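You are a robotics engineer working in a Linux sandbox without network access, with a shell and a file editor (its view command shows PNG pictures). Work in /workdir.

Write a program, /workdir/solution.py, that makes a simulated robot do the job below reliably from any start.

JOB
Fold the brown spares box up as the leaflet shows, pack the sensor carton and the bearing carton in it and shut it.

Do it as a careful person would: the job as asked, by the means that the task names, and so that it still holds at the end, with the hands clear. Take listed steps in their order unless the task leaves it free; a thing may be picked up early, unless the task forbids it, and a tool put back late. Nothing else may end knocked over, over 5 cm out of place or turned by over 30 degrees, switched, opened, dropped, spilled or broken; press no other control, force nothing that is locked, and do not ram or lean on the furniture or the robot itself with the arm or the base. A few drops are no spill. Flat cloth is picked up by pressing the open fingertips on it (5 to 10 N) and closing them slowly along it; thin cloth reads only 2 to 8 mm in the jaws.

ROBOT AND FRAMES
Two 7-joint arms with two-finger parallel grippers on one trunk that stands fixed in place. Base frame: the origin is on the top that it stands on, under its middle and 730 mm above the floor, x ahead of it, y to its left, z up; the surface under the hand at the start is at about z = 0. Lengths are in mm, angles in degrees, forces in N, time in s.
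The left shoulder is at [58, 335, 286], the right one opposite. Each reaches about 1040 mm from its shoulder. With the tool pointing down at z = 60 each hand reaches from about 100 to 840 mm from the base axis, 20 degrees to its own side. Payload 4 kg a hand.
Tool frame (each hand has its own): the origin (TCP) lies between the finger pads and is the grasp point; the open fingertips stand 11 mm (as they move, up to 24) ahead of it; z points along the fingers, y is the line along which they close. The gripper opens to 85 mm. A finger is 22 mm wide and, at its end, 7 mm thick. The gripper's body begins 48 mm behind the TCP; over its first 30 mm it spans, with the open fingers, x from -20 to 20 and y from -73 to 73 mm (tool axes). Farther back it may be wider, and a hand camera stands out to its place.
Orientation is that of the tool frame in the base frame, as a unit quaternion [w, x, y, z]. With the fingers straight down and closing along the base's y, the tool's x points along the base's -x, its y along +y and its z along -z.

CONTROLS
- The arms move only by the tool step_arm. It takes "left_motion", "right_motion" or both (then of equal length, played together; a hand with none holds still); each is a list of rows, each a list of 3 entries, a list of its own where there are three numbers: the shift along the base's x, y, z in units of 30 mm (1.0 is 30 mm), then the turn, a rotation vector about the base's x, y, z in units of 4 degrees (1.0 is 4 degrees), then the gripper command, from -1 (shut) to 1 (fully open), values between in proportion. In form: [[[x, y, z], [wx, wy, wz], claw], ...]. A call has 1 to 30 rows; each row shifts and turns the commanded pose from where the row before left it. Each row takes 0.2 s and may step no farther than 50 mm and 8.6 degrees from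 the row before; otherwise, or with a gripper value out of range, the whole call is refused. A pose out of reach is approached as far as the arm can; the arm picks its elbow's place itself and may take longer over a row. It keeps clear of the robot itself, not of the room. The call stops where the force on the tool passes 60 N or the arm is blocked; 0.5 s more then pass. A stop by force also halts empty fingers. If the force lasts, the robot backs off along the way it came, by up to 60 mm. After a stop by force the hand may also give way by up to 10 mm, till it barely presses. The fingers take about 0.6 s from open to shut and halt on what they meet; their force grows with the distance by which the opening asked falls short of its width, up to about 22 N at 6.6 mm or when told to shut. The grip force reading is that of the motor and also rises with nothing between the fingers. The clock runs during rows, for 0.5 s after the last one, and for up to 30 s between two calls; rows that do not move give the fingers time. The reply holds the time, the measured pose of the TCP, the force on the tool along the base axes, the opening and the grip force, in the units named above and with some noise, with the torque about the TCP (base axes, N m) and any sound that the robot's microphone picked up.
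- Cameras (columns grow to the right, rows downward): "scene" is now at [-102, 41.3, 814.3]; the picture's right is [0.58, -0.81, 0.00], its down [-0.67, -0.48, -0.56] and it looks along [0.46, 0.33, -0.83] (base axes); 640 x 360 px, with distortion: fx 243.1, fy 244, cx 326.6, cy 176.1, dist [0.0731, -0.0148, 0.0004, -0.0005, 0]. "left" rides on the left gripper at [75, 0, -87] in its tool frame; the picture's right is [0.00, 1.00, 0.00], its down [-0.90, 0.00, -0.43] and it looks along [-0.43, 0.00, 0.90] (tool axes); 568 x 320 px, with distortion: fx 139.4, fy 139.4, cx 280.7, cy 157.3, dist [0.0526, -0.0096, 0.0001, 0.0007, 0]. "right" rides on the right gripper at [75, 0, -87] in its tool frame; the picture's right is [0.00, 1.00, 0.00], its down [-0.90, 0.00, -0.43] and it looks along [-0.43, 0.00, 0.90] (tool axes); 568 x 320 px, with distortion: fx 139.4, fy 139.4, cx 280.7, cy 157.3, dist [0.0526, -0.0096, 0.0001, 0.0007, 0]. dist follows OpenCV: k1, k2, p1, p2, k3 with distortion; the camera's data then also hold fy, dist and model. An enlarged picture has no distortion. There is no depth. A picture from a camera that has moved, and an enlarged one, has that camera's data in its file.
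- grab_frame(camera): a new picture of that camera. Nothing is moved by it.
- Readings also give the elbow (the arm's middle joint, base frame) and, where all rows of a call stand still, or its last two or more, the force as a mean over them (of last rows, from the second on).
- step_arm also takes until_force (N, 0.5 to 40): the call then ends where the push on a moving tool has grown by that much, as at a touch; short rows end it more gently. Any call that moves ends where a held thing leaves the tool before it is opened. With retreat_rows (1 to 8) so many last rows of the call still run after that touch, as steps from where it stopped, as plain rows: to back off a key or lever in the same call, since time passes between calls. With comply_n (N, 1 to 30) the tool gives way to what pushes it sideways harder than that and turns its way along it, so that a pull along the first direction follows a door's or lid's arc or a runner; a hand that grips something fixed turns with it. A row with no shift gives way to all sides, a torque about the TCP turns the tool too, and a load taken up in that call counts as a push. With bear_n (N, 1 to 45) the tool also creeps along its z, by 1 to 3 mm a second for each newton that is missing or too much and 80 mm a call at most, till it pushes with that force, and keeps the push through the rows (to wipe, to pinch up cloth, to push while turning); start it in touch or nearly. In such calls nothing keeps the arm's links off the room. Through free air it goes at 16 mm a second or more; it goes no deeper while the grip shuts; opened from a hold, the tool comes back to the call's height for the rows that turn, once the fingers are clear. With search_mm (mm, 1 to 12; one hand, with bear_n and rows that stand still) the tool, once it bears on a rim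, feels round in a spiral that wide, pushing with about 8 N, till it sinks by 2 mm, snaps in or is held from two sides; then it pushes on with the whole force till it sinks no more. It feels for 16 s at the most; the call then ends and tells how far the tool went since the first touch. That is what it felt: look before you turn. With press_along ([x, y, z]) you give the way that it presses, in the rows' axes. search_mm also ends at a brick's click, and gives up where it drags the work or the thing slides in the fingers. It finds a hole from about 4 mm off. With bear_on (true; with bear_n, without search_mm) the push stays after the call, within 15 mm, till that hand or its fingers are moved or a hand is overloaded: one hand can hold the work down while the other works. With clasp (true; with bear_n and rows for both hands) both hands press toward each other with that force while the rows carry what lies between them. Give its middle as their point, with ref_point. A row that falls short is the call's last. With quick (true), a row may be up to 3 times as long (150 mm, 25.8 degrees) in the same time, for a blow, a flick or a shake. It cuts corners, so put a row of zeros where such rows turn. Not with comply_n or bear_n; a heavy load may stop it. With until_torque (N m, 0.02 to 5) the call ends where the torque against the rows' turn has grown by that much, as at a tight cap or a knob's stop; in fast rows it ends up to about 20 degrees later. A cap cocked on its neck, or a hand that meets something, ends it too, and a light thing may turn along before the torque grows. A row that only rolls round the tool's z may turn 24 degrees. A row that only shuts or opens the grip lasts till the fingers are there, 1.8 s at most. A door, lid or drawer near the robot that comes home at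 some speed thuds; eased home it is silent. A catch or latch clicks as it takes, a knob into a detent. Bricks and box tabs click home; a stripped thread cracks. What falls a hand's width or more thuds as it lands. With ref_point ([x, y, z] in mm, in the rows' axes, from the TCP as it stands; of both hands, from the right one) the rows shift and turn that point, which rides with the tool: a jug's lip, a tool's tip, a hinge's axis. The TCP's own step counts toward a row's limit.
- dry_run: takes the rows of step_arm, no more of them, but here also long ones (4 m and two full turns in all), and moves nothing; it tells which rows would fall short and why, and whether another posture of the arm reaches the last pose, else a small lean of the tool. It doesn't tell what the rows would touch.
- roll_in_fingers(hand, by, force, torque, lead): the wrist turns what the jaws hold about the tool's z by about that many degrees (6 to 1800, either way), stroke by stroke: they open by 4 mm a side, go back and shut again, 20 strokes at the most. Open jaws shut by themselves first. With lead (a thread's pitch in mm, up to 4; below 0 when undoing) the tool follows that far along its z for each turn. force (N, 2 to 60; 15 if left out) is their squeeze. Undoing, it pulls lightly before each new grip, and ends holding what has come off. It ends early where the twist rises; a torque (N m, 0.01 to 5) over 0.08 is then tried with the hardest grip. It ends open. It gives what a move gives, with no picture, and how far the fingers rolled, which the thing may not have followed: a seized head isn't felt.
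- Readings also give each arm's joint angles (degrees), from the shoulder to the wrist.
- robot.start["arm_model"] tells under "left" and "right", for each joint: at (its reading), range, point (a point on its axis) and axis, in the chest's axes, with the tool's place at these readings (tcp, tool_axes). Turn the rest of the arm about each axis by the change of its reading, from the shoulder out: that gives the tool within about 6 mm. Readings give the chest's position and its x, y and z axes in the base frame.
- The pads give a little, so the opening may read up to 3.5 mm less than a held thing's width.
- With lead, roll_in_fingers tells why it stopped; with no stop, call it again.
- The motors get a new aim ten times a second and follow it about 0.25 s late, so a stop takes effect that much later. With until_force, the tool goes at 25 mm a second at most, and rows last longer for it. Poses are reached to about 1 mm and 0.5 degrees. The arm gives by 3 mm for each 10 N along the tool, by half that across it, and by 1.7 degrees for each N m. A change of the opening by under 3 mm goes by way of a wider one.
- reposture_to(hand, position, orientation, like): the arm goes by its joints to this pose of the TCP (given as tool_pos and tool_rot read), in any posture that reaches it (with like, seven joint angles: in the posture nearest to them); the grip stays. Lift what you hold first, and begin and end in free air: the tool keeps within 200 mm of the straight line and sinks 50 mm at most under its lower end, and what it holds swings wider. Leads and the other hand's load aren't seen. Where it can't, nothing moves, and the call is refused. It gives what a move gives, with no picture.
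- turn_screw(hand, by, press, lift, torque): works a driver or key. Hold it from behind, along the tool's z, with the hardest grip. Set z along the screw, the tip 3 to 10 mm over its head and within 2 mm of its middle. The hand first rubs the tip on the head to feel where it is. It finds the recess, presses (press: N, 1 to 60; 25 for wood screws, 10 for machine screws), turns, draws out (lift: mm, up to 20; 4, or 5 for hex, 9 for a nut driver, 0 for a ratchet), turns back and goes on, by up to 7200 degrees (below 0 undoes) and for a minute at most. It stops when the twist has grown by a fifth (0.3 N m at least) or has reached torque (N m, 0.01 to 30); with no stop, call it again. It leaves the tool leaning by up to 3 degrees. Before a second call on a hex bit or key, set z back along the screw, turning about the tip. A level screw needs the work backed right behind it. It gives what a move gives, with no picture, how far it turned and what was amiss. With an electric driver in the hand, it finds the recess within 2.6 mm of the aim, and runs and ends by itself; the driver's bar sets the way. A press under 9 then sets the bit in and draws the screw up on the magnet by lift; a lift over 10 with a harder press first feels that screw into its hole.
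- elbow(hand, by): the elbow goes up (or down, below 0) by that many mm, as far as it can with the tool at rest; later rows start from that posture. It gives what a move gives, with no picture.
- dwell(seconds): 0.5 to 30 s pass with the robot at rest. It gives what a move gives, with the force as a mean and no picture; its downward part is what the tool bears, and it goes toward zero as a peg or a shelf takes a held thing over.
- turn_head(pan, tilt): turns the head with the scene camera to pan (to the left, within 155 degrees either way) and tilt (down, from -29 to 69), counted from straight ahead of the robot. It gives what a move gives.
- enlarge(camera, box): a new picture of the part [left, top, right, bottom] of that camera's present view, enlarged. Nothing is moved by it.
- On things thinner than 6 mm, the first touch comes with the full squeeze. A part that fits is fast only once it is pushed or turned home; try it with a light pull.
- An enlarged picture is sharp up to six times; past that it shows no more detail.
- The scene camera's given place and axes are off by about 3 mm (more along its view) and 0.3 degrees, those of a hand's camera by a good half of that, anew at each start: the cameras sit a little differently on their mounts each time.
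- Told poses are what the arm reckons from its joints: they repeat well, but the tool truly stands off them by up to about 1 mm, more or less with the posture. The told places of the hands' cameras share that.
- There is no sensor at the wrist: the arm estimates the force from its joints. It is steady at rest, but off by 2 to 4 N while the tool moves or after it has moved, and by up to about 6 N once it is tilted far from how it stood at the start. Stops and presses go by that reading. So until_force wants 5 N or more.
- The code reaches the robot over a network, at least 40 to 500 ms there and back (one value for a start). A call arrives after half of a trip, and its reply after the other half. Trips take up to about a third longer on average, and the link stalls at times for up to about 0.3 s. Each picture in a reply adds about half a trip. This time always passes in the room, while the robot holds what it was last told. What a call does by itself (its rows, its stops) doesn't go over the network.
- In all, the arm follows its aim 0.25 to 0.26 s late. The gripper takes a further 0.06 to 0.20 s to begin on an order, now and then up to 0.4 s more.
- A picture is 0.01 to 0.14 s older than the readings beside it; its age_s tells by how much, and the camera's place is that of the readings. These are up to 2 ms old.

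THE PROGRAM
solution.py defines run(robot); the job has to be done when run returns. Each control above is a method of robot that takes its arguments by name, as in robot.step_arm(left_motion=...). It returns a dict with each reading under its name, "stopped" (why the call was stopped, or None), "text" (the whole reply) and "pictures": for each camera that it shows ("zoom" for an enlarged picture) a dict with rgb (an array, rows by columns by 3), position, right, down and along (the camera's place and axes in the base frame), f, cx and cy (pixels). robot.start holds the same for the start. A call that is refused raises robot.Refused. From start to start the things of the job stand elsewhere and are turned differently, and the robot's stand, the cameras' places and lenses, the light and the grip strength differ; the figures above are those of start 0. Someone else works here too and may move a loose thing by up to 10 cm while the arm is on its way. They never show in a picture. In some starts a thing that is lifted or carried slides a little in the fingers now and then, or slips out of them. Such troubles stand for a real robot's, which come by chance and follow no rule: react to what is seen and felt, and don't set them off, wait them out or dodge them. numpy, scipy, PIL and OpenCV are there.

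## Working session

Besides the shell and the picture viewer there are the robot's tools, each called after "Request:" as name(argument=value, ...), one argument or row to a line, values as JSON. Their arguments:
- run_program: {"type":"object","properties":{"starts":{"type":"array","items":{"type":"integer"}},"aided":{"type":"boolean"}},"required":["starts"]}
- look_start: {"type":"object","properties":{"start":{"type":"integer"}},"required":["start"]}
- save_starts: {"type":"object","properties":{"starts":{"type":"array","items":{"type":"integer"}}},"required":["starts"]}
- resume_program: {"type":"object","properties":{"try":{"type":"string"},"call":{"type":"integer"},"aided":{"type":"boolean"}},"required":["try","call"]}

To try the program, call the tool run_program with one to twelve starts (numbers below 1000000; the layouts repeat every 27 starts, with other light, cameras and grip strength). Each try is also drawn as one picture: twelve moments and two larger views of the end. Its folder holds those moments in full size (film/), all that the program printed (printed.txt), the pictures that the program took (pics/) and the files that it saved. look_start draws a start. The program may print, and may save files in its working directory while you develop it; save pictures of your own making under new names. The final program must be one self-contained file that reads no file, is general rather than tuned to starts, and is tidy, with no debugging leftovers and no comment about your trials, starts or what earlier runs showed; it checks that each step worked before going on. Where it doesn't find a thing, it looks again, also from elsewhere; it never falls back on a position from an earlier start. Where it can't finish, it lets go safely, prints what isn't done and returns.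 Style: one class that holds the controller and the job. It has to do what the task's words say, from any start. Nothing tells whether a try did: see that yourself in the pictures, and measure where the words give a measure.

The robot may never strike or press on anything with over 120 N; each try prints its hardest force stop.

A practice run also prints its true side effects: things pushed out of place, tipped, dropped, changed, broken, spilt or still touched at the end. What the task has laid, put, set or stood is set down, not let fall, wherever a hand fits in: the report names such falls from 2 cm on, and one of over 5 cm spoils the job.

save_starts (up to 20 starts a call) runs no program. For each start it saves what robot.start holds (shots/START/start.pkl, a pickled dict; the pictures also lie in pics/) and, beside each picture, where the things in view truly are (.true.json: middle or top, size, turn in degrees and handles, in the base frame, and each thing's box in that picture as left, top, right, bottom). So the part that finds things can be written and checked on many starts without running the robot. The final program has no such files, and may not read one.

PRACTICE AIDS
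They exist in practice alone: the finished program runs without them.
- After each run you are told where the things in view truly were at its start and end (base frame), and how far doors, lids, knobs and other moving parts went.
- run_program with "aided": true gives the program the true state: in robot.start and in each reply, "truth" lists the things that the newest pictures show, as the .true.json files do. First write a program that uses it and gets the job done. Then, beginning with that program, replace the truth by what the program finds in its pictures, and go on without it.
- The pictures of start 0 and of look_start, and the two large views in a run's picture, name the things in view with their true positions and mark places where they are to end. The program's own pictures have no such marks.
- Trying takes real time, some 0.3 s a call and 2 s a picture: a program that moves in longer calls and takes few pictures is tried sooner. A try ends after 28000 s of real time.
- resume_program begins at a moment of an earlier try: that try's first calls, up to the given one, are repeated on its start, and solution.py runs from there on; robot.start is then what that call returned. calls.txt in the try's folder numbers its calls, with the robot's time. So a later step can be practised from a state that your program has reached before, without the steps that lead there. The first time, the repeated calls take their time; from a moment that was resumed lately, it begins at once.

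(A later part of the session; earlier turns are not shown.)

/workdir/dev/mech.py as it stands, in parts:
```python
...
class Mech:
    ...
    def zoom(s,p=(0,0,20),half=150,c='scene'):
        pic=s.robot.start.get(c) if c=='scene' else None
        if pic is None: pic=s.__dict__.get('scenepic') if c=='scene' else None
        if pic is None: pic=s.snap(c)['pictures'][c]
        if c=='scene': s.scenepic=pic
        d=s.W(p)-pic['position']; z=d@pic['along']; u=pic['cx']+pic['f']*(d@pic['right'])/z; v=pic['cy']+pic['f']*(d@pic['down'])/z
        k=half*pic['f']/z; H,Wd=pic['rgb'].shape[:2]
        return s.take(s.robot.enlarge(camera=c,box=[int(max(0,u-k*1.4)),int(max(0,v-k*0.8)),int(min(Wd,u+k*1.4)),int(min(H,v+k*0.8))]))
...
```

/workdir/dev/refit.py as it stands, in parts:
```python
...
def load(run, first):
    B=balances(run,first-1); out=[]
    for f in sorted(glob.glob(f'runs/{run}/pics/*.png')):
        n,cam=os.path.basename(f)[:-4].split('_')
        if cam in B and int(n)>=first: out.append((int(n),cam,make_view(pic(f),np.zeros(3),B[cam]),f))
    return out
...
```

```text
truly, at the end (base frame, mm): brown spares box middle [387.0, 258.0, 2.0], turned 105.0 degrees; sensor carton middle [410.0, 263.0, 13.0], turned -75.0 degrees; brown spares box inside top [385.0, 258.0, 3.0], turned 105.0 degrees; bearing carton middle [361.0, 249.0, 13.0], turned 104.0 degrees; brown spares box right lid wing middle [362.0, 335.0, 30.0], turned to 94.8 degrees (shut 90.0, open 0.0); brown spares box right side middle [365.0, 342.0, 25.0], turned to 90.1 degrees (shut 90.0, open 0.0); brown spares box right back ear middle [310.0, 300.0, 25.0], turned to 89.4 degrees (shut 90.0, open 0.0); brown spares box lid middle [380.0, 256.0, 47.0], turned to 93.9 degrees (shut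 90.0, open 0.0); brown spares box back wall middle [321.0, 241.0, 25.0], turned to 87.4 degrees (shut 90.0, open 0.0); brown spares box wall top middle [448.0, 274.0, 48.0], turned to 91.3 degrees (shut 90.0, open 0.0); brown spares box lid flap middle [440.0, 272.0, 27.0], turned to 85.8 degrees (shut 90.0, open 0.0); brown spares box inner wall middle [444.0, 273.0, 25.0], turned to 87.8 degrees (shut 90.0, open 0.0); brown spares box front wall middle [451.0, 275.0, 25.0], turned to 89.4 degrees (shut 90.0, open 0.0); brown spares box left lid wing middle [403.0, 180.0, 30.0], turned to 97.5 degrees (shut 90.0, open 0.0); brown spares box left side middle [409.0, 174.0, 25.0], turned to 89.5 degrees (shut 90.0, open 0.0); brown spares box left back ear middle [341.0, 184.0, 25.0], turned to 89.4 degrees (shut 90.0, open 0.0)
truly, parts that move: brown spares box right side turns from 90 (shut) to 0 (open) degrees: 0 at the start, 0 to 159.9 on the way, 90.1 at the end; brown spares box left front ear turns from 90 (shut) to 0 (open) degrees: -0 at the start, -74.4 to 145.4 on the way, 89.6 at the end; brown spares box right back ear turns from 90 (shut) to 0 (open) degrees: 0 at the start, -75.7 to 149.8 on the way, 89.4 at the end; brown spares box inner wall turns from 90 (shut) to 0 (open) degrees: 0 at the start, -0.2 to 108.4 on the way, 87.8 at the end; brown spares box wall top turns from 90 (shut) to 0 (open) degrees: -0 at the start, -0.3 to 98.4 on the way, 91.3 at the end; brown spares box front wall turns from 90 (shut) to 0 (open) degrees: -0 at the start, -0 to 90.6 on the way, 89.4 at the end; brown spares box right front ear turns from 90 (shut) to 0 (open) degrees: -0 at the start, -75.7 to 142.9 on the way, 89.6 at the end; brown spares box right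 lid wing turns from 90 (shut) to 0 (open) degrees: 0 at the start, 0 to 161.8 on the way, 94.8 at the end
The box is folded, packed and shut.

start 175: the program ran to its end; ended at 732 s after 338 calls; force stops 0; side effects: none; picture: runs/075_start175/film.png
truly, at the start (base frame, mm): brown spares box middle [341.0, 329.0, 2.0], turned 73.0 degrees; sensor carton middle [368.0, 504.0, 10.0], turned -68.0 degrees; brown spares box inside top [340.0, 329.0, 3.0], turned 73.0 degrees; bearing carton middle [264.0, 516.0, 10.0], turned 160.0 degrees; brown spares box left front ear middle [397.0, 196.0, 2.0], turned to -0.0 degrees (shut 90.0, open 0.0); brown spares box left side middle [309.0, 224.0, 2.0], turned to 0.0 degrees (shut 90.0, open 0.0); brown spares box inner wall middle [479.0, 286.0, 2.0], turned to -0.0 degrees (shut 90.0, open 0.0); brown spares box right side middle [374.0, 434.0, 2.0], turned to -0.0 degrees (shut 90.0, open 0.0); brown spares box wall top middle [453.0, 294.0, 2.0], turned to -0.0 degrees (shut 90.0, open 0.0); brown spares box right front ear middle [462.0, 406.0, 2.0], turned to -0.0 degrees (shut 90.0, open 0.0); brown spares box front wall middle [428.0, 302.0, 2.0], turned to -0.0 degrees (shut 90.0, open 0.0); brown spares box right back ear middle [289.0, 461.0, 2.0], turned to 0.0 degrees (shut 90.0, open 0.0); brown spares box back wall middle [255.0, 356.0, 2.0], turned to -0.0 degrees (shut 90.0, open 0.0); brown spares box left back ear middle [223.0, 251.0, 2.0], turned to 0.0 degrees (shut 90.0, open 0.0); brown spares box right lid wing middle [201.0, 477.0, 2.0], turned to 0.0 degrees (shut 90.0, open 0.0); brown spares box lid middle [174.0, 381.0, 2.0], turned to -0.0 degrees (shut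 90.0, open 0.0)
truly, at the end (base frame, mm): brown spares box middle [389.0, 259.0, 2.0], turned 105.0 degrees; sensor carton middle [414.0, 264.0, 13.0], turned -75.0 degrees; brown spares box inside top [387.0, 258.0, 3.0], turned 105.0 degrees; bearing carton middle [360.0, 252.0, 13.0], turned 105.0 degrees; brown spares box right lid wing middle [364.0, 335.0, 30.0], turned to 94.1 degrees (shut 90.0, open 0.0); brown spares box right side middle [366.0, 342.0, 25.0], turned to 90.7 degrees (shut 90.0, open 0.0); brown spares box right back ear middle [312.0, 300.0, 25.0], turned to 89.4 degrees (shut 90.0, open 0.0); brown spares box lid middle [382.0, 257.0, 47.0], turned to 93.6 degrees (shut 90.0, open 0.0); brown spares box back wall middle [323.0, 241.0, 25.0], turned to 87.4 degrees (shut 90.0, open 0.0); brown spares box wall top middle [450.0, 275.0, 48.0], turned to 91.3 degrees (shut 90.0, open 0.0); brown spares box lid flap middle [442.0, 273.0, 27.0], turned to 86.1 degrees (shut 90.0, open 0.0); brown spares box inner wall middle [446.0, 274.0, 25.0], turned to 87.8 degrees (shut 90.0, open 0.0); brown spares box front wall middle [453.0, 276.0, 25.0], turned to 89.4 degrees (shut 90.0, open 0.0); brown spares box left lid wing middle [405.0, 180.0, 30.0], turned to 96.4 degrees (shut 90.0, open 0.0); brown spares box left side middle [411.0, 175.0, 25.0], turned to 89.5 degrees (shut 90.0, open 0.0); brown spares box left back ear middle [343.0, 184.0, 25.0], turned to 89.4 degrees (shut 90.0, open 0.0)
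truly, parts that move: brown spares box left front ear turns from 90 (shut) to 0 (open) degrees: -0 at the start, -73.3 to 140.7 on the way, 89.6 at the end; brown spares box left side turns from 90 (shut) to 0 (open) degrees: 0 at the start, 0 to 159.2 on the way, 89.5 at the end; brown spares box inner wall turns from 90 (shut) to 0 (open) degrees: -0 at the start, -1.1 to 108.8 on the way, 87.8 at the end; brown spares box right side turns from 90 (shut) to 0 (open) degrees: -0 at the start, -0 to 159.8 on the way, 90.7 at the end; brown spares box wall top turns from 90 (shut) to 0 (open) degrees: -0 at the start, -1.3 to 98.6 on the way, 91.3 at the end; brown spares box right front ear turns from 90 (shut) to 0 (open) degrees: -0 at the start, -75.2 to 140.7 on the way, 89.6 at the end; brown spares box front wall turns from 90 (shut) to 0 (open) degrees: -0 at the start, -0 to 90.7 on the way, 89.4 at the end; brown spares box right back ear turns from 90 (shut) to 0 (open) degrees: 0 at the start, -75.2 to 151.6 on the way, 89.4 at the end
The box is folded, packed and shut.

start 176: the program ran to its end; ended at 642 s after 343 calls; force stops 0; side effects: none; picture: runs/075_start176/film.png
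truly, at the start (base frame, mm): brown spares box middle [289.0, 302.0, 2.0], turned 69.0 degrees; sensor carton middle [373.0, 486.0, 10.0], turned 73.0 degrees; brown spares box inside top [287.0, 303.0, 3.0], turned 69.0 degrees; bearing carton middle [228.0, 516.0, 10.0], turned -27.0 degrees; brown spares box left front ear middle [337.0, 167.0, 2.0], turned to -0.0 degrees (shut 90.0, open 0.0); brown spares box right side middle [328.0, 405.0, 2.0], turned to 0.0 degrees (shut 90.0, open 0.0); blue plug middle [199.0, 685.0, 6.0], turned -90.0 degrees; brown spares box right front ear middle [414.0, 373.0, 2.0], turned to -0.0 degrees (shut 90.0, open 0.0); brown spares box right back ear middle [244.0, 437.0, 2.0], turned to 0.0 degrees (shut 90.0, open 0.0); brown spares box left side middle [250.0, 199.0, 2.0], turned to 0.0 degrees (shut 90.0, open 0.0); yellow plug middle [154.0, 695.0, 6.0], turned -90.0 degrees; brown spares box inner wall middle [424.0, 252.0, 2.0], turned to 0.0 degrees (shut 90.0, open 0.0); brown spares box wall top middle [399.0, 261.0, 2.0], turned to -0.0 degrees (shut 90.0, open 0.0); brown spares box front wall middle [374.0, 271.0, 2.0], turned to -0.0 degrees (shut 90.0, open 0.0); brown spares box right lid wing middle [157.0, 458.0, 2.0], turned to 0.0 degrees (shut 90.0, open 0.0); grey plug middle [109.0, 682.0, 6.0], turned 90.0 degrees
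truly, at the end (base frame, mm): brown spares box middle [391.0, 261.0, 2.0], turned 105.0 degrees; sensor carton middle [414.0, 266.0, 13.0], turned 104.0 degrees; brown spares box inside top [389.0, 261.0, 3.0], turned 105.0 degrees; bearing carton middle [364.0, 251.0, 13.0], turned -75.0 degrees; brown spares box right lid wing middle [366.0, 338.0, 31.0], turned to 94.6 degrees (shut 90.0, open 0.0); brown spares box right side middle [369.0, 345.0, 25.0], turned to 90.1 degrees (shut 90.0, open 0.0); brown spares box right back ear middle [314.0, 303.0, 25.0], turned to 89.4 degrees (shut 90.0, open 0.0); brown spares box lid middle [384.0, 259.0, 48.0], turned to 92.9 degrees (shut 90.0, open 0.0); brown spares box back wall middle [326.0, 244.0, 25.0], turned to 87.4 degrees (shut 90.0, open 0.0); brown spares box wall top middle [452.0, 277.0, 49.0], turned to 90.1 degrees (shut 90.0, open 0.0); brown spares box lid flap middle [444.0, 275.0, 29.0], turned to 86.7 degrees (shut 90.0, open 0.0); brown spares box inner wall middle [449.0, 276.0, 25.0], turned to 89.1 degrees (shut 90.0, open 0.0); brown spares box front wall middle [456.0, 278.0, 25.0], turned to 89.4 degrees (shut 90.0, open 0.0); brown spares box left lid wing middle [407.0, 183.0, 31.0], turned to 97.1 degrees (shut 90.0, open 0.0); brown spares box left side middle [413.0, 177.0, 25.0], turned to 89.3 degrees (shut 90.0, open 0.0); brown spares box left back ear middle [345.0, 186.0, 25.0], turned to 89.4 degrees (shut 90.0, open 0.0)
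truly, parts that move: brown spares box left front ear turns from 90 (shut) to 0 (open) degrees: -0 at the start, -73 to 147.7 on the way, 89.6 at the end; brown spares box right side turns from 90 (shut) to 0 (open) degrees: 0 at the start, 0 to 159.7 on the way, 90.1 at the end; brown spares box right front ear turns from 90 (shut) to 0 (open) degrees: -0 at the start, -75 to 144.6 on the way, 89.6 at the end; brown spares box right back ear turns from 90 (shut) to 0 (open) degrees: 0 at the start, -75 to 150.2 on the way, 89.4 at the end; brown spares box left side turns from 90 (shut) to 0 (open) degrees: 0 at the start, 0 to 159.1 on the way, 89.3 at the end; brown spares box inner wall turns from 90 (shut) to 0 (open) degrees: 0 at the start, -0.7 to 109.1 on the way, 89.1 at the end; brown spares box wall top turns from 90 (shut) to 0 (open) degrees: -0 at the start, -0.8 to 98.6 on the way, 90.1 at the end; brown spares box front wall turns from 90 (shut) to 0 (open) degrees: -0 at the start, -0.1 to 90.6 on the way, 89.4 at the end
The box is folded, packed and shut.

start 177: the program ran to its end; ended at 14 s after 6 calls; force stops 0; side effects: none; picture: runs/075_start177/film.png
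truly, at the start (base frame, mm): brown spares box middle [353.0, 336.0, 2.0], turned -157.0 degrees; sensor carton middle [363.0, 630.0, 10.0], turned 30.0 degrees; brown spares box inside top [354.0, 335.0, 3.0], turned -157.0 degrees; bearing carton middle [222.0, 619.0, 10.0], turned -157.0 degrees; yellow plug middle [204.0, 845.0, 6.0], turned -90.0 degrees; blue plug middle [249.0, 835.0, 6.0], turned -90.0 degrees; grey plug middle [159.0, 832.0, 6.0], turned 90.0 degrees; green plug middle [114.0, 841.0, 6.0], turned -90.0 degrees; brown spares box lid flap middle [452.0, 100.0, 4.0], turned to -0.0 degrees (shut 90.0, open 0.0); brown spares box right lid wing middle [330.0, 133.0, 3.0], turned to 0.0 degrees (shut 90.0, open 0.0); orange t-shirt middle [315.0, -52.0, 13.0], its own corners (two of the hem, then the upper outer ends) [[484.0, 114.0, 16.0], [492.0, -227.0, 8.0], [273.0, -180.0, 1.0], [175.0, 136.0, 5.0]], the middle of its top edge [212.0, -144.0, 2.0], 55% lying open; brown spares box lid middle [421.0, 175.0, 3.0], turned to 0.3 degrees (shut 90.0, open 0.0); brown spares box right back ear middle [286.0, 211.0, 2.0], turned to -0.0 degrees (shut 90.0, open 0.0); brown spares box back wall middle [388.0, 253.0, 2.0], turned to 0.5 degrees (shut 90.0, open 0.0); brown spares box left lid wing middle [514.0, 210.0, 3.0], turned to -0.0 degrees (shut 90.0, open 0.0); brown spares box right side middle [251.0, 294.0, 2.0], turned to -0.0 degrees (shut 90.0, open 0.0)
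truly, at the end (base frame, mm): brown spares box middle [353.0, 336.0, 2.0], turned -157.0 degrees; sensor carton middle [363.0, 630.0, 10.0], turned 30.0 degrees; brown spares box inside top [354.0, 335.0, 3.0], turned -157.0 degrees; bearing carton middle [222.0, 619.0, 10.0], turned -157.0 degrees; brown spares box right lid wing middle [330.0, 133.0, 3.0], turned to 0.0 degrees (shut 90.0, open 0.0); brown spares box inner wall middle [298.0, 469.0, 2.0], turned to 0.0 degrees (shut 90.0, open 0.0); brown spares box wall top middle [308.0, 444.0, 2.0], turned to 0.0 degrees (shut 90.0, open 0.0); brown spares box front wall middle [318.0, 420.0, 2.0], turned to -0.0 degrees (shut 90.0, open 0.0); brown spares box right back ear middle [286.0, 211.0, 2.0], turned to -0.0 degrees (shut 90.0, open 0.0)
truly, parts that move: brown spares box lid flap turns from 90 (shut) to 0 (open) degrees: -0 at the start, -0 to -0 on the way, -0 at the end; brown spares box right lid wing turns from 90 (shut) to 0 (open) degrees: 0 at the start, 0 to 0 on the way, 0 at the end; brown spares box lid turns from 90 (shut) to 0 (open) degrees: 0.3 at the start, 0.3 to 0.3 on the way, 0.3 at the end; brown spares box right back ear turns from 90 (shut) to 0 (open) degrees: -0 at the start, -0 to -0 on the way, -0 at the end; brown spares box back wall turns from 90 (shut) to 0 (open) degrees: 0.5 at the start, 0.5 to 0.5 on the way, 0.5 at the end; brown spares box left lid wing turns from 90 (shut) to 0 (open) degrees: -0 at the start, -0 to -0 on the way, -0 at the end; brown spares box right side turns from 90 (shut) to 0 (open) degrees: -0 at the start, -0 to -0 on the way, -0 at the end; brown spares box inner wall turns from 90 (shut) to 0 (open) degrees: 0 at the start, 0 to 0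 on the way, 0 at the end
Stopped: something lies over the blank and would be dragged along. Not done: lay the blank straight, fold the sides up, fold the front ears in, roll the front wall in, fold the back ears in, crease the wings and the flap, raise the back wall, pack the sensor carton, pack the bearing carton, shut the lid.

start 178: the program ran to its end; ended at 715 s after 342 calls; force stops 0; side effects: none; picture: runs/075_start178/film.png
truly, at the start (base frame, mm): brown spares box middle [274.0, 430.0, 2.0], turned 97.0 degrees; sensor carton middle [383.0, 605.0, 10.0], turned 125.0 degrees; brown spares box inside top [273.0, 430.0, 3.0], turned 97.0 degrees; bearing carton middle [154.0, 602.0, 10.0], turned -9.0 degrees; orange t-shirt middle [265.0, -102.0, 13.0], its own corners (two of the hem, then the upper outer ends) [[434.0, 63.0, 16.0], [442.0, -277.0, 8.0], [223.0, -230.0, 1.0], [125.0, 86.0, 5.0]], the middle of its top edge [162.0, -194.0, 2.0], 55% lying open; grey plug middle [109.0, 782.0, 6.0], turned 90.0 degrees; green plug middle [64.0, 791.0, 6.0], turned -90.0 degrees; yellow plug middle [154.0, 795.0, 6.0], turned -90.0 degrees; brown spares box right lid wing middle [86.0, 509.0, 2.0], turned to 0.0 degrees (shut 90.0, open 0.0); blue plug middle [199.0, 785.0, 6.0], turned -90.0 degrees; brown spares box right back ear middle [173.0, 529.0, 2.0], turned to 0.0 degrees (shut 90.0, open 0.0); brown spares box right side middle [262.0, 540.0, 2.0], turned to 0.0 degrees (shut 90.0, open 0.0); box leaflet middle [-131.0, 404.0, 133.0], turned 89.0 degrees; brown spares box lid middle [100.0, 410.0, 2.0], turned to -0.0 degrees (shut 90.0, open 0.0); brown spares box lid flap middle [20.0, 401.0, 2.0], turned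 to 0.0 degrees (shut 90.0, open 0.0); brown spares box back wall middle [185.0, 420.0, 2.0], turned to -0.0 degrees (shut 90.0, open 0.0)
truly, at the end (base frame, mm): brown spares box middle [390.0, 256.0, 2.0], turned 105.0 degrees; sensor carton middle [413.0, 261.0, 13.0], turned 104.0 degrees; brown spares box inside top [388.0, 255.0, 3.0], turned 105.0 degrees; bearing carton middle [361.0, 251.0, 13.0], turned -75.0 degrees; brown spares box right lid wing middle [365.0, 332.0, 30.0], turned to 94.4 degrees (shut 90.0, open 0.0); brown spares box right side middle [367.0, 339.0, 25.0], turned to 90.2 degrees (shut 90.0, open 0.0); brown spares box right back ear middle [313.0, 297.0, 25.0], turned to 89.4 degrees (shut 90.0, open 0.0); brown spares box lid middle [383.0, 254.0, 48.0], turned to 93.3 degrees (shut 90.0, open 0.0); brown spares box back wall middle [325.0, 238.0, 25.0], turned to 87.4 degrees (shut 90.0, open 0.0); brown spares box wall top middle [451.0, 273.0, 48.0], turned to 91.3 degrees (shut 90.0, open 0.0); brown spares box inner wall middle [448.0, 272.0, 25.0], turned to 87.8 degrees (shut 90.0, open 0.0); brown spares box front wall middle [455.0, 273.0, 25.0], turned to 89.4 degrees (shut 90.0, open 0.0); brown spares box left lid wing middle [407.0, 178.0, 30.0], turned to 96.6 degrees (shut 90.0, open 0.0); brown spares box left side middle [413.0, 172.0, 25.0], turned to 89.5 degrees (shut 90.0, open 0.0); brown spares box left back ear middle [345.0, 181.0, 25.0], turned to 89.4 degrees (shut 90.0, open 0.0); orange t-shirt middle [265.0, -102.0, 13.0], its own corners (two of the hem, then the upper outer ends) [[434.0, 63.0, 16.0], [442.0, -277.0, 8.0], [223.0, -230.0, 1.0], [125.0, 86.0, 5.0]], the middle of its top edge [162.0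, -194.0, 2.0], 55% lying open
truly, parts that move: brown spares box right lid wing turns from 90 (shut) to 0 (open) degrees: 0 at the start, 0 to 161 on the way, 94.4 at the end; brown spares box right back ear turns from 90 (shut) to 0 (open) degrees: 0 at the start, -75.3 to 152.3 on the way, 89.4 at the end; brown spares box right side turns from 90 (shut) to 0 (open) degrees: 0 at the start, 0 to 159.8 on the way, 90.2 at the end; brown spares box lid turns from 90 (shut) to 0 (open) degrees: -0 at the start, -1.8 to 93.3 on the way, 93.3 at the end; brown spares box lid flap turns from 90 (shut) to 0 (open) degrees: 0 at the start, 0 to 113.9 on the way, 86.3 at the end; brown spares box back wall turns from 90 (shut) to 0 (open) degrees: -0 at the start, -0.2 to 90.6 on the way, 87.4 at the end; brown spares box front wall turns from 90 (shut) to 0 (open) degrees: -0 at the start, -0 to 90.6 on the way, 89.4 at the end; brown spares box right front ear turns from 90 (shut) to 0 (open) degrees: -0 at the start, -75.3 to 145.3 on the way, 89.6 at the end
The box is folded, packed and shut.

start 179: the program ran to its end; ended at 704 s after 364 calls; force stops 0; side effects: none; picture: runs/075_start179/film.png
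truly, at the start (base frame, mm): brown spares box middle [236.0, 316.0, 2.0], turned 129.0 degrees; sensor carton middle [392.0, 507.0, 10.0], turned 113.0 degrees; brown spares box inside top [235.0, 315.0, 3.0], turned 129.0 degrees; bearing carton middle [184.0, 515.0, 10.0], turned 55.0 degrees; brown spares box left back ear middle [235.0, 174.0, 2.0], turned to 0.0 degrees (shut 90.0, open 0.0); brown spares box left side middle [305.0, 231.0, 2.0], turned to 0.0 degrees (shut 90.0, open 0.0); green plug middle [64.0, 691.0, 6.0], turned -90.0 degrees; grey plug middle [109.0, 682.0, 6.0], turned 90.0 degrees; yellow plug middle [154.0, 695.0, 6.0], turned -90.0 degrees; brown spares box left lid wing middle [160.0, 127.0, 2.0], turned to 0.0 degrees (shut 90.0, open 0.0); blue plug middle [199.0, 685.0, 6.0], turned -90.0 degrees; brown spares box left front ear middle [377.0, 289.0, 2.0], turned to -0.0 degrees (shut 90.0, open 0.0); wiring chart middle [-195.0, 885.0, 133.0], turned 90.0 degrees; orange t-shirt middle [265.0, -202.0, 13.0], its own corners (two of the hem, then the upper outer ends) [[434.0, -37.0, 16.0], [442.0, -377.0, 8.0], [223.0, -330.0, 1.0], [125.0, -14.0, 5.0]], the middle of its top edge [162.0, -294.0, 2.0], 55% lying open; brown spares box back wall middle [166.0, 259.0, 2.0], turned to -0.0 degrees (shut 90.0, open 0.0); brown spares box lid middle [100.0, 206.0, 2.0], turned to -0.0 degrees (shut 90.0, open 0.0)
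truly, at the end (base frame, mm): brown spares box middle [389.0, 259.0, 2.0], turned 105.0 degrees; sensor carton middle [414.0, 262.0, 13.0], turned 104.0 degrees; brown spares box inside top [388.0, 258.0, 3.0], turned 105.0 degrees; bearing carton middle [364.0, 249.0, 13.0], turned 104.0 degrees; brown spares box right lid wing middle [364.0, 335.0, 30.0], turned to 94.4 degrees (shut 90.0, open 0.0); brown spares box right side middle [367.0, 342.0, 25.0], turned to 90.5 degrees (shut 90.0, open 0.0); brown spares box right back ear middle [313.0, 300.0, 25.0], turned to 89.4 degrees (shut 90.0, open 0.0); brown spares box lid middle [383.0, 257.0, 47.0], turned to 93.7 degrees (shut 90.0, open 0.0); brown spares box back wall middle [324.0, 241.0, 25.0], turned to 87.4 degrees (shut 90.0, open 0.0); brown spares box wall top middle [451.0, 275.0, 49.0], turned to 85.5 degrees (shut 90.0, open 0.0); brown spares box lid flap middle [443.0, 273.0, 27.0], turned to 86.0 degrees (shut 90.0, open 0.0); brown spares box inner wall middle [447.0, 274.0, 26.0], turned to 93.6 degrees (shut 90.0, open 0.0); brown spares box front wall middle [454.0, 276.0, 25.0], turned to 89.4 degrees (shut 90.0, open 0.0); brown spares box left lid wing middle [405.0, 180.0, 30.0], turned to 96.1 degrees (shut 90.0, open 0.0); brown spares box left side middle [411.0, 175.0, 25.0], turned to 89.4 degrees (shut 90.0, open 0.0); brown spares box left back ear middle [343.0, 184.0, 25.0], turned to 89.4 degrees (shut 90.0, open 0.0)
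truly, parts that move: brown spares box left back ear turns from 90 (shut) to 0 (open) degrees: 0 at the start, -72.4 to 144 on the way, 89.4 at the end; brown spares box left side turns from 90 (shut) to 0 (open) degrees: 0 at the start, 0 to 158.9 on the way, 89.4 at the end; brown spares box left lid wing turns from 90 (shut) to 0 (open) degrees: 0 at the start, 0 to 172 on the way, 96.1 at the end; brown spares box left front ear turns from 90 (shut) to 0 (open) degrees: -0 at the start, -72.5 to 142.3 on the way, 89.6 at the end; brown spares box back wall turns from 90 (shut) to 0 (open) degrees: -0 at the start, -0.3 to 90.6 on the way, 87.4 at the end; brown spares box lid turns from 90 (shut) to 0 (open) degrees: -0 at the start, -1.6 to 93.7 on the way, 93.7 at the end; brown spares box inner wall turns from 90 (shut) to 0 (open) degrees: 0 at the start, -0.8 to 109.4 on the way, 93.6 at the end; brown spares box right front ear turns from 90 (shut) to 0 (open) degrees: -0 at the start, -75.5 to 137.6 on the way, 89.6 at the end
The box is folded, packed and shut.

start 180: the program ran to its end; ended at 710 s after 379 calls; force stops 0; side effects: none; picture: runs/075_start180/film.png
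truly, at the start (base frame, mm): brown spares box middle [233.0, 321.0, 2.0], turned -140.0 degrees; sensor carton middle [351.0, 516.0, 10.0], turned -11.0 degrees; brown spares box inside top [234.0, 319.0, 3.0], turned -140.0 degrees; bearing carton middle [177.0, 593.0, 10.0], turned 30.0 degrees; green plug middle [64.0, 791.0, 6.0], turned -90.0 degrees; grey plug middle [109.0, 782.0, 6.0], turned 90.0 degrees; yellow plug middle [154.0, 795.0, 6.0], turned -90.0 degrees; blue plug middle [199.0, 785.0, 6.0], turned -90.0 degrees; brown spares box lid flap middle [398.0, 126.0, 2.0], turned to 0.0 degrees (shut 90.0, open 0.0); brown spares box right lid wing middle [272.0, 121.0, 2.0], turned to 0.0 degrees (shut 90.0, open 0.0); brown spares box lid middle [346.0, 187.0, 2.0], turned to -0.0 degrees (shut 90.0, open 0.0); wiring chart middle [-194.0, 985.0, 133.0], turned 90.0 degrees; orange t-shirt middle [265.0, -102.0, 13.0], its own corners (two of the hem, then the upper outer ends) [[434.0, 63.0, 16.0], [442.0, -277.0, 8.0], [223.0, -230.0, 1.0], [125.0, 86.0, 5.0]], the middle of its top edge [162.0, -194.0, 2.0], 55% lying open; brown spares box left lid wing middle [424.0, 249.0, 2.0], turned to 0.0 degrees (shut 90.0, open 0.0); brown spares box right back ear middle [207.0, 181.0, 2.0], turned to 0.0 degrees (shut 90.0, open 0.0); brown spares box back wall middle [291.0, 252.0, 2.0], turned to -0.0 degrees (shut 90.0, open 0.0)
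truly, at the end (base frame, mm): brown spares box middle [390.0, 255.0, 2.0], turned 105.0 degrees; sensor carton middle [410.0, 262.0, 13.0], turned -76.0 degrees; brown spares box inside top [389.0, 254.0, 3.0], turned 105.0 degrees; bearing carton middle [361.0, 248.0, 13.0], turned -76.0 degrees; brown spares box right lid wing middle [365.0, 332.0, 31.0], turned to 94.9 degrees (shut 90.0, open 0.0); brown spares box right side middle [368.0, 338.0, 25.0], turned to 90.2 degrees (shut 90.0, open 0.0); brown spares box right back ear middle [313.0, 296.0, 25.0], turned to 89.4 degrees (shut 90.0, open 0.0); brown spares box lid middle [384.0, 253.0, 49.0], turned to 92.6 degrees (shut 90.0, open 0.0); brown spares box back wall middle [325.0, 237.0, 25.0], turned to 87.3 degrees (shut 90.0, open 0.0); brown spares box wall top middle [452.0, 271.0, 49.0], turned to 88.5 degrees (shut 90.0, open 0.0); brown spares box lid flap middle [444.0, 269.0, 29.0], turned to 86.9 degrees (shut 90.0, open 0.0); brown spares box inner wall middle [448.0, 270.0, 26.0], turned to 90.6 degrees (shut 90.0, open 0.0); brown spares box front wall middle [455.0, 272.0, 25.0], turned to 89.4 degrees (shut 90.0, open 0.0); brown spares box left lid wing middle [407.0, 177.0, 31.0], turned to 96.4 degrees (shut 90.0, open 0.0); brown spares box left side middle [413.0, 171.0, 25.0], turned to 89.2 degrees (shut 90.0, open 0.0); brown spares box left back ear middle [345.0, 180.0, 25.0], turned to 89.4 degrees (shut 90.0, open 0.0)
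truly, parts that move: brown spares box lid flap turns from 90 (shut) to 0 (open) degrees: 0 at the start, 0 to 115.7 on the way, 86.9 at the end; brown spares box right lid wing turns from 90 (shut) to 0 (open) degrees: 0 at the start, 0 to 162.2 on the way, 94.9 at the end; brown spares box lid turns from 90 (shut) to 0 (open) degrees: -0 at the start, -1.7 to 92.6 on the way, 92.6 at the end; brown spares box left lid wing turns from 90 (shut) to 0 (open) degrees: 0 at the start, 0 to 172 on the way, 96.4 at the end; brown spares box right back ear turns from 90 (shut) to 0 (open) degrees: 0 at the start, -76.2 to 152.5 on the way, 89.4 at the end; brown spares box back wall turns from 90 (shut) to 0 (open) degrees: -0 at the start, -0.3 to 90.6 on the way, 87.3 at the end; brown spares box left front ear turns from 90 (shut) to 0 (open) degrees: -0 at the start, -73.6 to 142.8 on the way, 89.6 at the end; brown spares box left side turns from 90 (shut) to 0 (open) degrees: 0 at the start, -0.1 to 159.3 on the way, 89.2 at the end
The box is folded, packed and shut.

start 181: the program ran to its end; ended at 654 s after 335 calls; force stops 0; side effects: none; picture: runs/075_start181/film.png
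truly, at the start (base frame, mm): brown spares box middle [216.0, 183.0, 2.0], turned 103.0 degrees; sensor carton middle [346.0, 400.0, 10.0], turned -75.0 degrees; brown spares box inside top [214.0, 182.0, 3.0], turned 103.0 degrees; bearing carton middle [209.0, 412.0, 10.0], turned -56.0 degrees; brown spares box left front ear middle [331.0, 97.0, 2.0], turned to -0.0 degrees (shut 90.0, open 0.0); brown spares box left side middle [241.0, 75.0, 2.0], turned to 0.0 degrees (shut 90.0, open 0.0); brown spares box wall top middle [330.0, 209.0, 2.0], turned to -0.0 degrees (shut 90.0, open 0.0); brown spares box inner wall middle [355.0, 216.0, 2.0], turned to 0.0 degrees (shut 90.0, open 0.0); brown spares box front wall middle [303.0, 203.0, 2.0], turned to -0.0 degrees (shut 90.0, open 0.0); brown spares box left back ear middle [153.0, 55.0, 2.0], turned to 0.0 degrees (shut 90.0, open 0.0); blue plug middle [199.0, 585.0, 6.0], turned -90.0 degrees; brown spares box back wall middle [128.0, 162.0, 2.0], turned to -0.0 degrees (shut 90.0, open 0.0); brown spares box right front ear middle [280.0, 311.0, 2.0], turned to -0.0 degrees (shut 90.0, open 0.0); yellow plug middle [154.0, 595.0, 6.0], turned -90.0 degrees; brown spares box left lid wing middle [65.0, 45.0, 2.0], turned to 0.0 degrees (shut 90.0, open 0.0); brown spares box right side middle [190.0, 290.0, 2.0], turned to 0.0 degrees (shut 90.0, open 0.0)
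truly, at the end (base frame, mm): brown spares box middle [393.0, 256.0, 2.0], turned 105.0 degrees; sensor carton middle [415.0, 261.0, 13.0], turned -75.0 degrees; brown spares box inside top [391.0, 255.0, 3.0], turned 105.0 degrees; bearing carton middle [363.0, 250.0, 13.0], turned -75.0 degrees; brown spares box right lid wing middle [367.0, 332.0, 29.0], turned to 94.1 degrees (shut 90.0, open 0.0); brown spares box right side middle [370.0, 339.0, 25.0], turned to 90.2 degrees (shut 90.0, open 0.0); brown spares box right back ear middle [316.0, 296.0, 25.0], turned to 89.4 degrees (shut 90.0, open 0.0); brown spares box lid middle [386.0, 254.0, 47.0], turned to 94.3 degrees (shut 90.0, open 0.0); brown spares box back wall middle [328.0, 238.0, 25.0], turned to 87.5 degrees (shut 90.0, open 0.0); brown spares box wall top middle [454.0, 273.0, 49.0], turned to 87.7 degrees (shut 90.0, open 0.0); brown spares box lid flap middle [446.0, 270.0, 26.0], turned to 85.4 degrees (shut 90.0, open 0.0); brown spares box inner wall middle [450.0, 272.0, 26.0], turned to 91.4 degrees (shut 90.0, open 0.0); brown spares box front wall middle [457.0, 273.0, 25.0], turned to 89.4 degrees (shut 90.0, open 0.0); brown spares box left lid wing middle [410.0, 177.0, 29.0], turned to 96.9 degrees (shut 90.0, open 0.0); brown spares box left side middle [416.0, 172.0, 25.0], turned to 89.5 degrees (shut 90.0, open 0.0); brown spares box left back ear middle [348.0, 181.0, 25.0], turned to 89.4 degrees (shut 90.0, open 0.0)
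truly, parts that move: brown spares box left front ear turns from 90 (shut) to 0 (open) degrees: -0 at the start, -74.6 to 142.5 on the way, 89.6 at the end; brown spares box left side turns from 90 (shut) to 0 (open) degrees: 0 at the start, 0 to 159.6 on the way, 89.5 at the end; brown spares box wall top turns from 90 (shut) to 0 (open) degrees: -0 at the start, -0.4 to 98.6 on the way, 87.7 at the end; brown spares box inner wall turns from 90 (shut) to 0 (open) degrees: 0 at the start, -0.9 to 108.8 on the way, 91.4 at the end; brown spares box front wall turns from 90 (shut) to 0 (open) degrees: -0 at the start, -0 to 90.6 on the way, 89.4 at the end; brown spares box left back ear turns from 90 (shut) to 0 (open) degrees: 0 at the start, -74.6 to 141.7 on the way, 89.4 at the end; brown spares box back wall turns from 90 (shut) to 0 (open) degrees: -0 at the start, -0.2 to 90.5 on the way, 87.5 at the end; brown spares box right front ear turns from 90 (shut) to 0 (open) degrees: -0 at the start, -75.4 to 146.1 on the way, 89.6 at the end
The box is folded, packed and shut.

start 182: the program ran to its end; ended at 670 s after 329 calls; force stops 0; side effects: none; picture: runs/075_start182/film.png
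truly, at the start (base frame, mm): brown spares box middle [287.0, 287.0, 2.0], turned 97.0 degrees; sensor carton middle [373.0, 516.0, 10.0], turned -104.0 degrees; brown spares box inside top [285.0, 287.0, 3.0], turned 97.0 degrees; bearing carton middle [244.0, 548.0, 10.0], turned 176.0 degrees; blue plug middle [199.0, 685.0, 6.0], turned -90.0 degrees; yellow plug middle [154.0, 695.0, 6.0], turned -90.0 degrees; grey plug middle [109.0, 682.0, 6.0], turned 90.0 degrees; green plug middle [64.0, 691.0, 6.0], turned -90.0 degrees; brown spares box left front ear middle [392.0, 189.0, 2.0], turned to -0.0 degrees (shut 90.0, open 0.0); brown spares box left side middle [300.0, 178.0, 2.0], turned to 0.0 degrees (shut 90.0, open 0.0); orange t-shirt middle [265.0, -202.0, 13.0], its own corners (two of the hem, then the upper outer ends) [[434.0, -37.0, 16.0], [442.0, -377.0, 8.0], [223.0, -330.0, 1.0], [125.0, -14.0, 5.0]], the middle of its top edge [162.0, -294.0, 2.0], 55% lying open; brown spares box left back ear middle [211.0, 167.0, 2.0], turned to 0.0 degrees (shut 90.0, open 0.0); brown spares box front wall middle [377.0, 298.0, 2.0], turned to -0.0 degrees (shut 90.0, open 0.0); brown spares box wall top middle [403.0, 301.0, 2.0], turned to -0.0 degrees (shut 90.0, open 0.0); brown spares box left lid wing middle [122.0, 167.0, 2.0], turned to 0.0 degrees (shut 90.0, open 0.0); brown spares box inner wall middle [429.0, 305.0, 2.0], turned to 0.0 degrees (shut 90.0, open 0.0)
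truly, at the end (base frame, mm): brown spares box middle [393.0, 257.0, 2.0], turned 105.0 degrees; sensor carton middle [417.0, 263.0, 13.0], turned -76.0 degrees; brown spares box inside top [392.0, 256.0, 3.0], turned 105.0 degrees; bearing carton middle [365.0, 249.0, 13.0], turned 104.0 degrees; brown spares box right lid wing middle [368.0, 333.0, 30.0], turned to 94.6 degrees (shut 90.0, open 0.0); brown spares box right side middle [371.0, 340.0, 25.0], turned to 90.2 degrees (shut 90.0, open 0.0); brown spares box right back ear middle [316.0, 298.0, 25.0], turned to 89.4 degrees (shut 90.0, open 0.0); brown spares box lid middle [386.0, 255.0, 48.0], turned to 93.4 degrees (shut 90.0, open 0.0); brown spares box back wall middle [328.0, 239.0, 25.0], turned to 87.4 degrees (shut 90.0, open 0.0); brown spares box wall top middle [455.0, 273.0, 49.0], turned to 91.0 degrees (shut 90.0, open 0.0); brown spares box lid flap middle [447.0, 271.0, 28.0], turned to 86.2 degrees (shut 90.0, open 0.0); brown spares box inner wall middle [451.0, 272.0, 25.0], turned to 88.1 degrees (shut 90.0, open 0.0); brown spares box front wall middle [458.0, 274.0, 25.0], turned to 89.4 degrees (shut 90.0, open 0.0); brown spares box left lid wing middle [410.0, 178.0, 30.0], turned to 96.2 degrees (shut 90.0, open 0.0); brown spares box left side middle [416.0, 173.0, 25.0], turned to 89.4 degrees (shut 90.0, open 0.0); brown spares box left back ear middle [347.0, 182.0, 25.0], turned to 89.4 degrees (shut 90.0, open 0.0)
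truly, parts that move: brown spares box left front ear turns from 90 (shut) to 0 (open) degrees: -0 at the start, -73.5 to 147.4 on the way, 89.6 at the end; brown spares box left side turns from 90 (shut) to 0 (open) degrees: 0 at the start, 0 to 159.2 on the way, 89.4 at the end; brown spares box left back ear turns from 90 (shut) to 0 (open) degrees: 0 at the start, -73.5 to 141.6 on the way, 89.4 at the end; brown spares box front wall turns from 90 (shut) to 0 (open) degrees: -0 at the start, -0 to 90.6 on the way, 89.4 at the end; brown spares box wall top turns from 90 (shut) to 0 (open) degrees: -0 at the start, -0.6 to 98.5 on the way, 91 at the end; brown spares box left lid wing turns from 90 (shut) to 0 (open) degrees: 0 at the start, 0 to 172 on the way, 96.2 at the end; brown spares box inner wall turns from 90 (shut) to 0 (open) degrees: 0 at the start, -0.6 to 108.9 on the way, 88.1 at the end; brown spares box right front ear turns from 90 (shut) to 0 (open) degrees: -0 at the start, -73.9 to 142.4 on the way, 89.6 at the end
The box is folded, packed and shut.

start 183: the program ran to its end; ended at 655 s after 334 calls; force stops 0; side effects: none; picture: runs/075_start183/film.png
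truly, at the start (base frame, mm): brown spares box middle [313.0, 411.0, 2.0], turned 90.0 degrees; sensor carton middle [125.0, 610.0, 10.0], turned 38.0 degrees; brown spares box inside top [312.0, 411.0, 3.0], turned 90.0 degrees; bearing carton middle [258.0, 617.0, 10.0], turned -88.0 degrees; green plug middle [64.0, 791.0, 6.0], turned -90.0 degrees; grey plug middle [109.0, 782.0, 6.0], turned 90.0 degrees; yellow plug middle [154.0, 795.0, 6.0], turned -90.0 degrees; blue plug middle [199.0, 785.0, 6.0], turned -90.0 degrees; orange t-shirt middle [265.0, -102.0, 13.0], its own corners (two of the hem, then the upper outer ends) [[434.0, 63.0, 16.0], [442.0, -277.0, 8.0], [223.0, -230.0, 1.0], [125.0, 86.0, 5.0]], the middle of its top edge [162.0, -194.0, 2.0], 55% lying open; wiring chart middle [-194.0, 985.0, 133.0], turned 90.0 degrees; brown spares box left front ear middle [405.0, 301.0, 2.0], turned to -0.0 degrees (shut 90.0, open 0.0); brown spares box left side middle [313.0, 301.0, 2.0], turned to 0.0 degrees (shut 90.0, open 0.0); brown spares box left back ear middle [223.0, 301.0, 2.0], turned to 0.0 degrees (shut 90.0, open 0.0); brown spares box right lid wing middle [135.0, 511.0, 2.0], turned to 0.0 degrees (shut 90.0, open 0.0); brown spares box right back ear middle [224.0, 521.0, 2.0], turned to 0.0 degrees (shut 90.0, open 0.0)
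truly, at the end (base frame, mm): brown spares box middle [390.0, 261.0, 2.0], turned 106.0 degrees; sensor carton middle [414.0, 265.0, 13.0], turned -76.0 degrees; brown spares box inside top [388.0, 261.0, 3.0], turned 106.0 degrees; bearing carton middle [363.0, 250.0, 13.0], turned -76.0 degrees; brown spares box right lid wing middle [364.0, 337.0, 30.0], turned to 94.5 degrees (shut 90.0, open 0.0); brown spares box right side middle [367.0, 344.0, 25.0], turned to 90.3 degrees (shut 90.0, open 0.0); brown spares box right back ear middle [313.0, 302.0, 25.0], turned to 89.4 degrees (shut 90.0, open 0.0); brown spares box lid middle [383.0, 259.0, 48.0], turned to 93.4 degrees (shut 90.0, open 0.0); brown spares box back wall middle [325.0, 243.0, 25.0], turned to 87.4 degrees (shut 90.0, open 0.0); brown spares box wall top middle [451.0, 278.0, 48.0], turned to 91.6 degrees (shut 90.0, open 0.0); brown spares box lid flap middle [443.0, 276.0, 28.0], turned to 86.2 degrees (shut 90.0, open 0.0); brown spares box inner wall middle [447.0, 277.0, 25.0], turned to 87.5 degrees (shut 90.0, open 0.0); brown spares box front wall middle [454.0, 279.0, 25.0], turned to 89.4 degrees (shut 90.0, open 0.0); brown spares box left lid wing middle [407.0, 183.0, 30.0], turned to 96.6 degrees (shut 90.0, open 0.0); brown spares box left side middle [413.0, 177.0, 25.0], turned to 89.5 degrees (shut 90.0, open 0.0); brown spares box left back ear middle [345.0, 186.0, 25.0], turned to 89.4 degrees (shut 90.0, open 0.0)
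truly, parts that move: brown spares box left front ear turns from 90 (shut) to 0 (open) degrees: -0 at the start, -73.8 to 144.9 on the way, 89.6 at the end; brown spares box left side turns from 90 (shut) to 0 (open) degrees: 0 at the start, -0.1 to 159.3 on the way, 89.5 at the end; brown spares box left back ear turns from 90 (shut) to 0 (open) degrees: 0 at the start, -73.7 to 144.4 on the way, 89.4 at the end; brown spares box right lid wing turns from 90 (shut) to 0 (open) degrees: 0 at the start, 0 to 161.7 on the way, 94.5 at the end; brown spares box right back ear turns from 90 (shut) to 0 (open) degrees: 0 at the start, -75.8 to 148.3 on the way, 89.4 at the end; brown spares box right side turns from 90 (shut) to 0 (open) degrees: 0 at the start, 0 to 160 on the way, 90.3 at the end; brown spares box right front ear turns from 90 (shut) to 0 (open) degrees: -0 at the start, -75.8 to 139.4 on the way, 89.6 at the end; brown spares box front wall turns from 90 (shut) to 0 (open) degrees: -0 at the start, -0.1 to 90.6 on the way, 89.4 at the end
The box is folded, packed and shut.
```

```bash
cd /workdir; cmp solution.py dev/solution_073.py && cmp solution.py runs/075_start183/solution.py && echo "delivered = tested"; grep -nE "open\(|pickle|truth|RESUME|TODO|start [0-9]" solution.py; grep -c "^class " solution.py
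python3 - <<'E'
import glob,json,os
for r in sorted(glob.glob('runs/073_start*')+glob.glob('runs/075_start*')):
    low=[]
    for f in sorted(glob.glob(r+'/pics/*zoom.json')):
        n=int(os.path.basename(f)[:3]); p=json.load(open(f))['position']
        if n>150 and p[2]<200: low.append((n,round(p[0]),round(p[1])))
    print(r[5:],len(low),low if len(low)!=2 else '')
E
```

```text
delivered = tested
1
073_start159 2 
073_start161 2 
073_start162 3 [(334, 376, 703), (358, 313, 630), (377, 378, 440)]
073_start163 2 
073_start164 2 
073_start165 2 
073_start166 2 
073_start167 2 
073_start168 2 
073_start169 3 [(355, 193, 634), (381, 283, 714), (398, 208, 659)]
073_start170 3 [(339, 416, 645), (348, 359, 664), (371, 292, 613)]
073_start171 2 
075_start172 2 
075_start173 2 
075_start174 2 
075_start175 2 
075_start176 2 
075_start177 0 []
075_start178 2 
075_start179 2 
075_start180 2 
075_start181 2 
075_start182 2 
075_start183 2 
```

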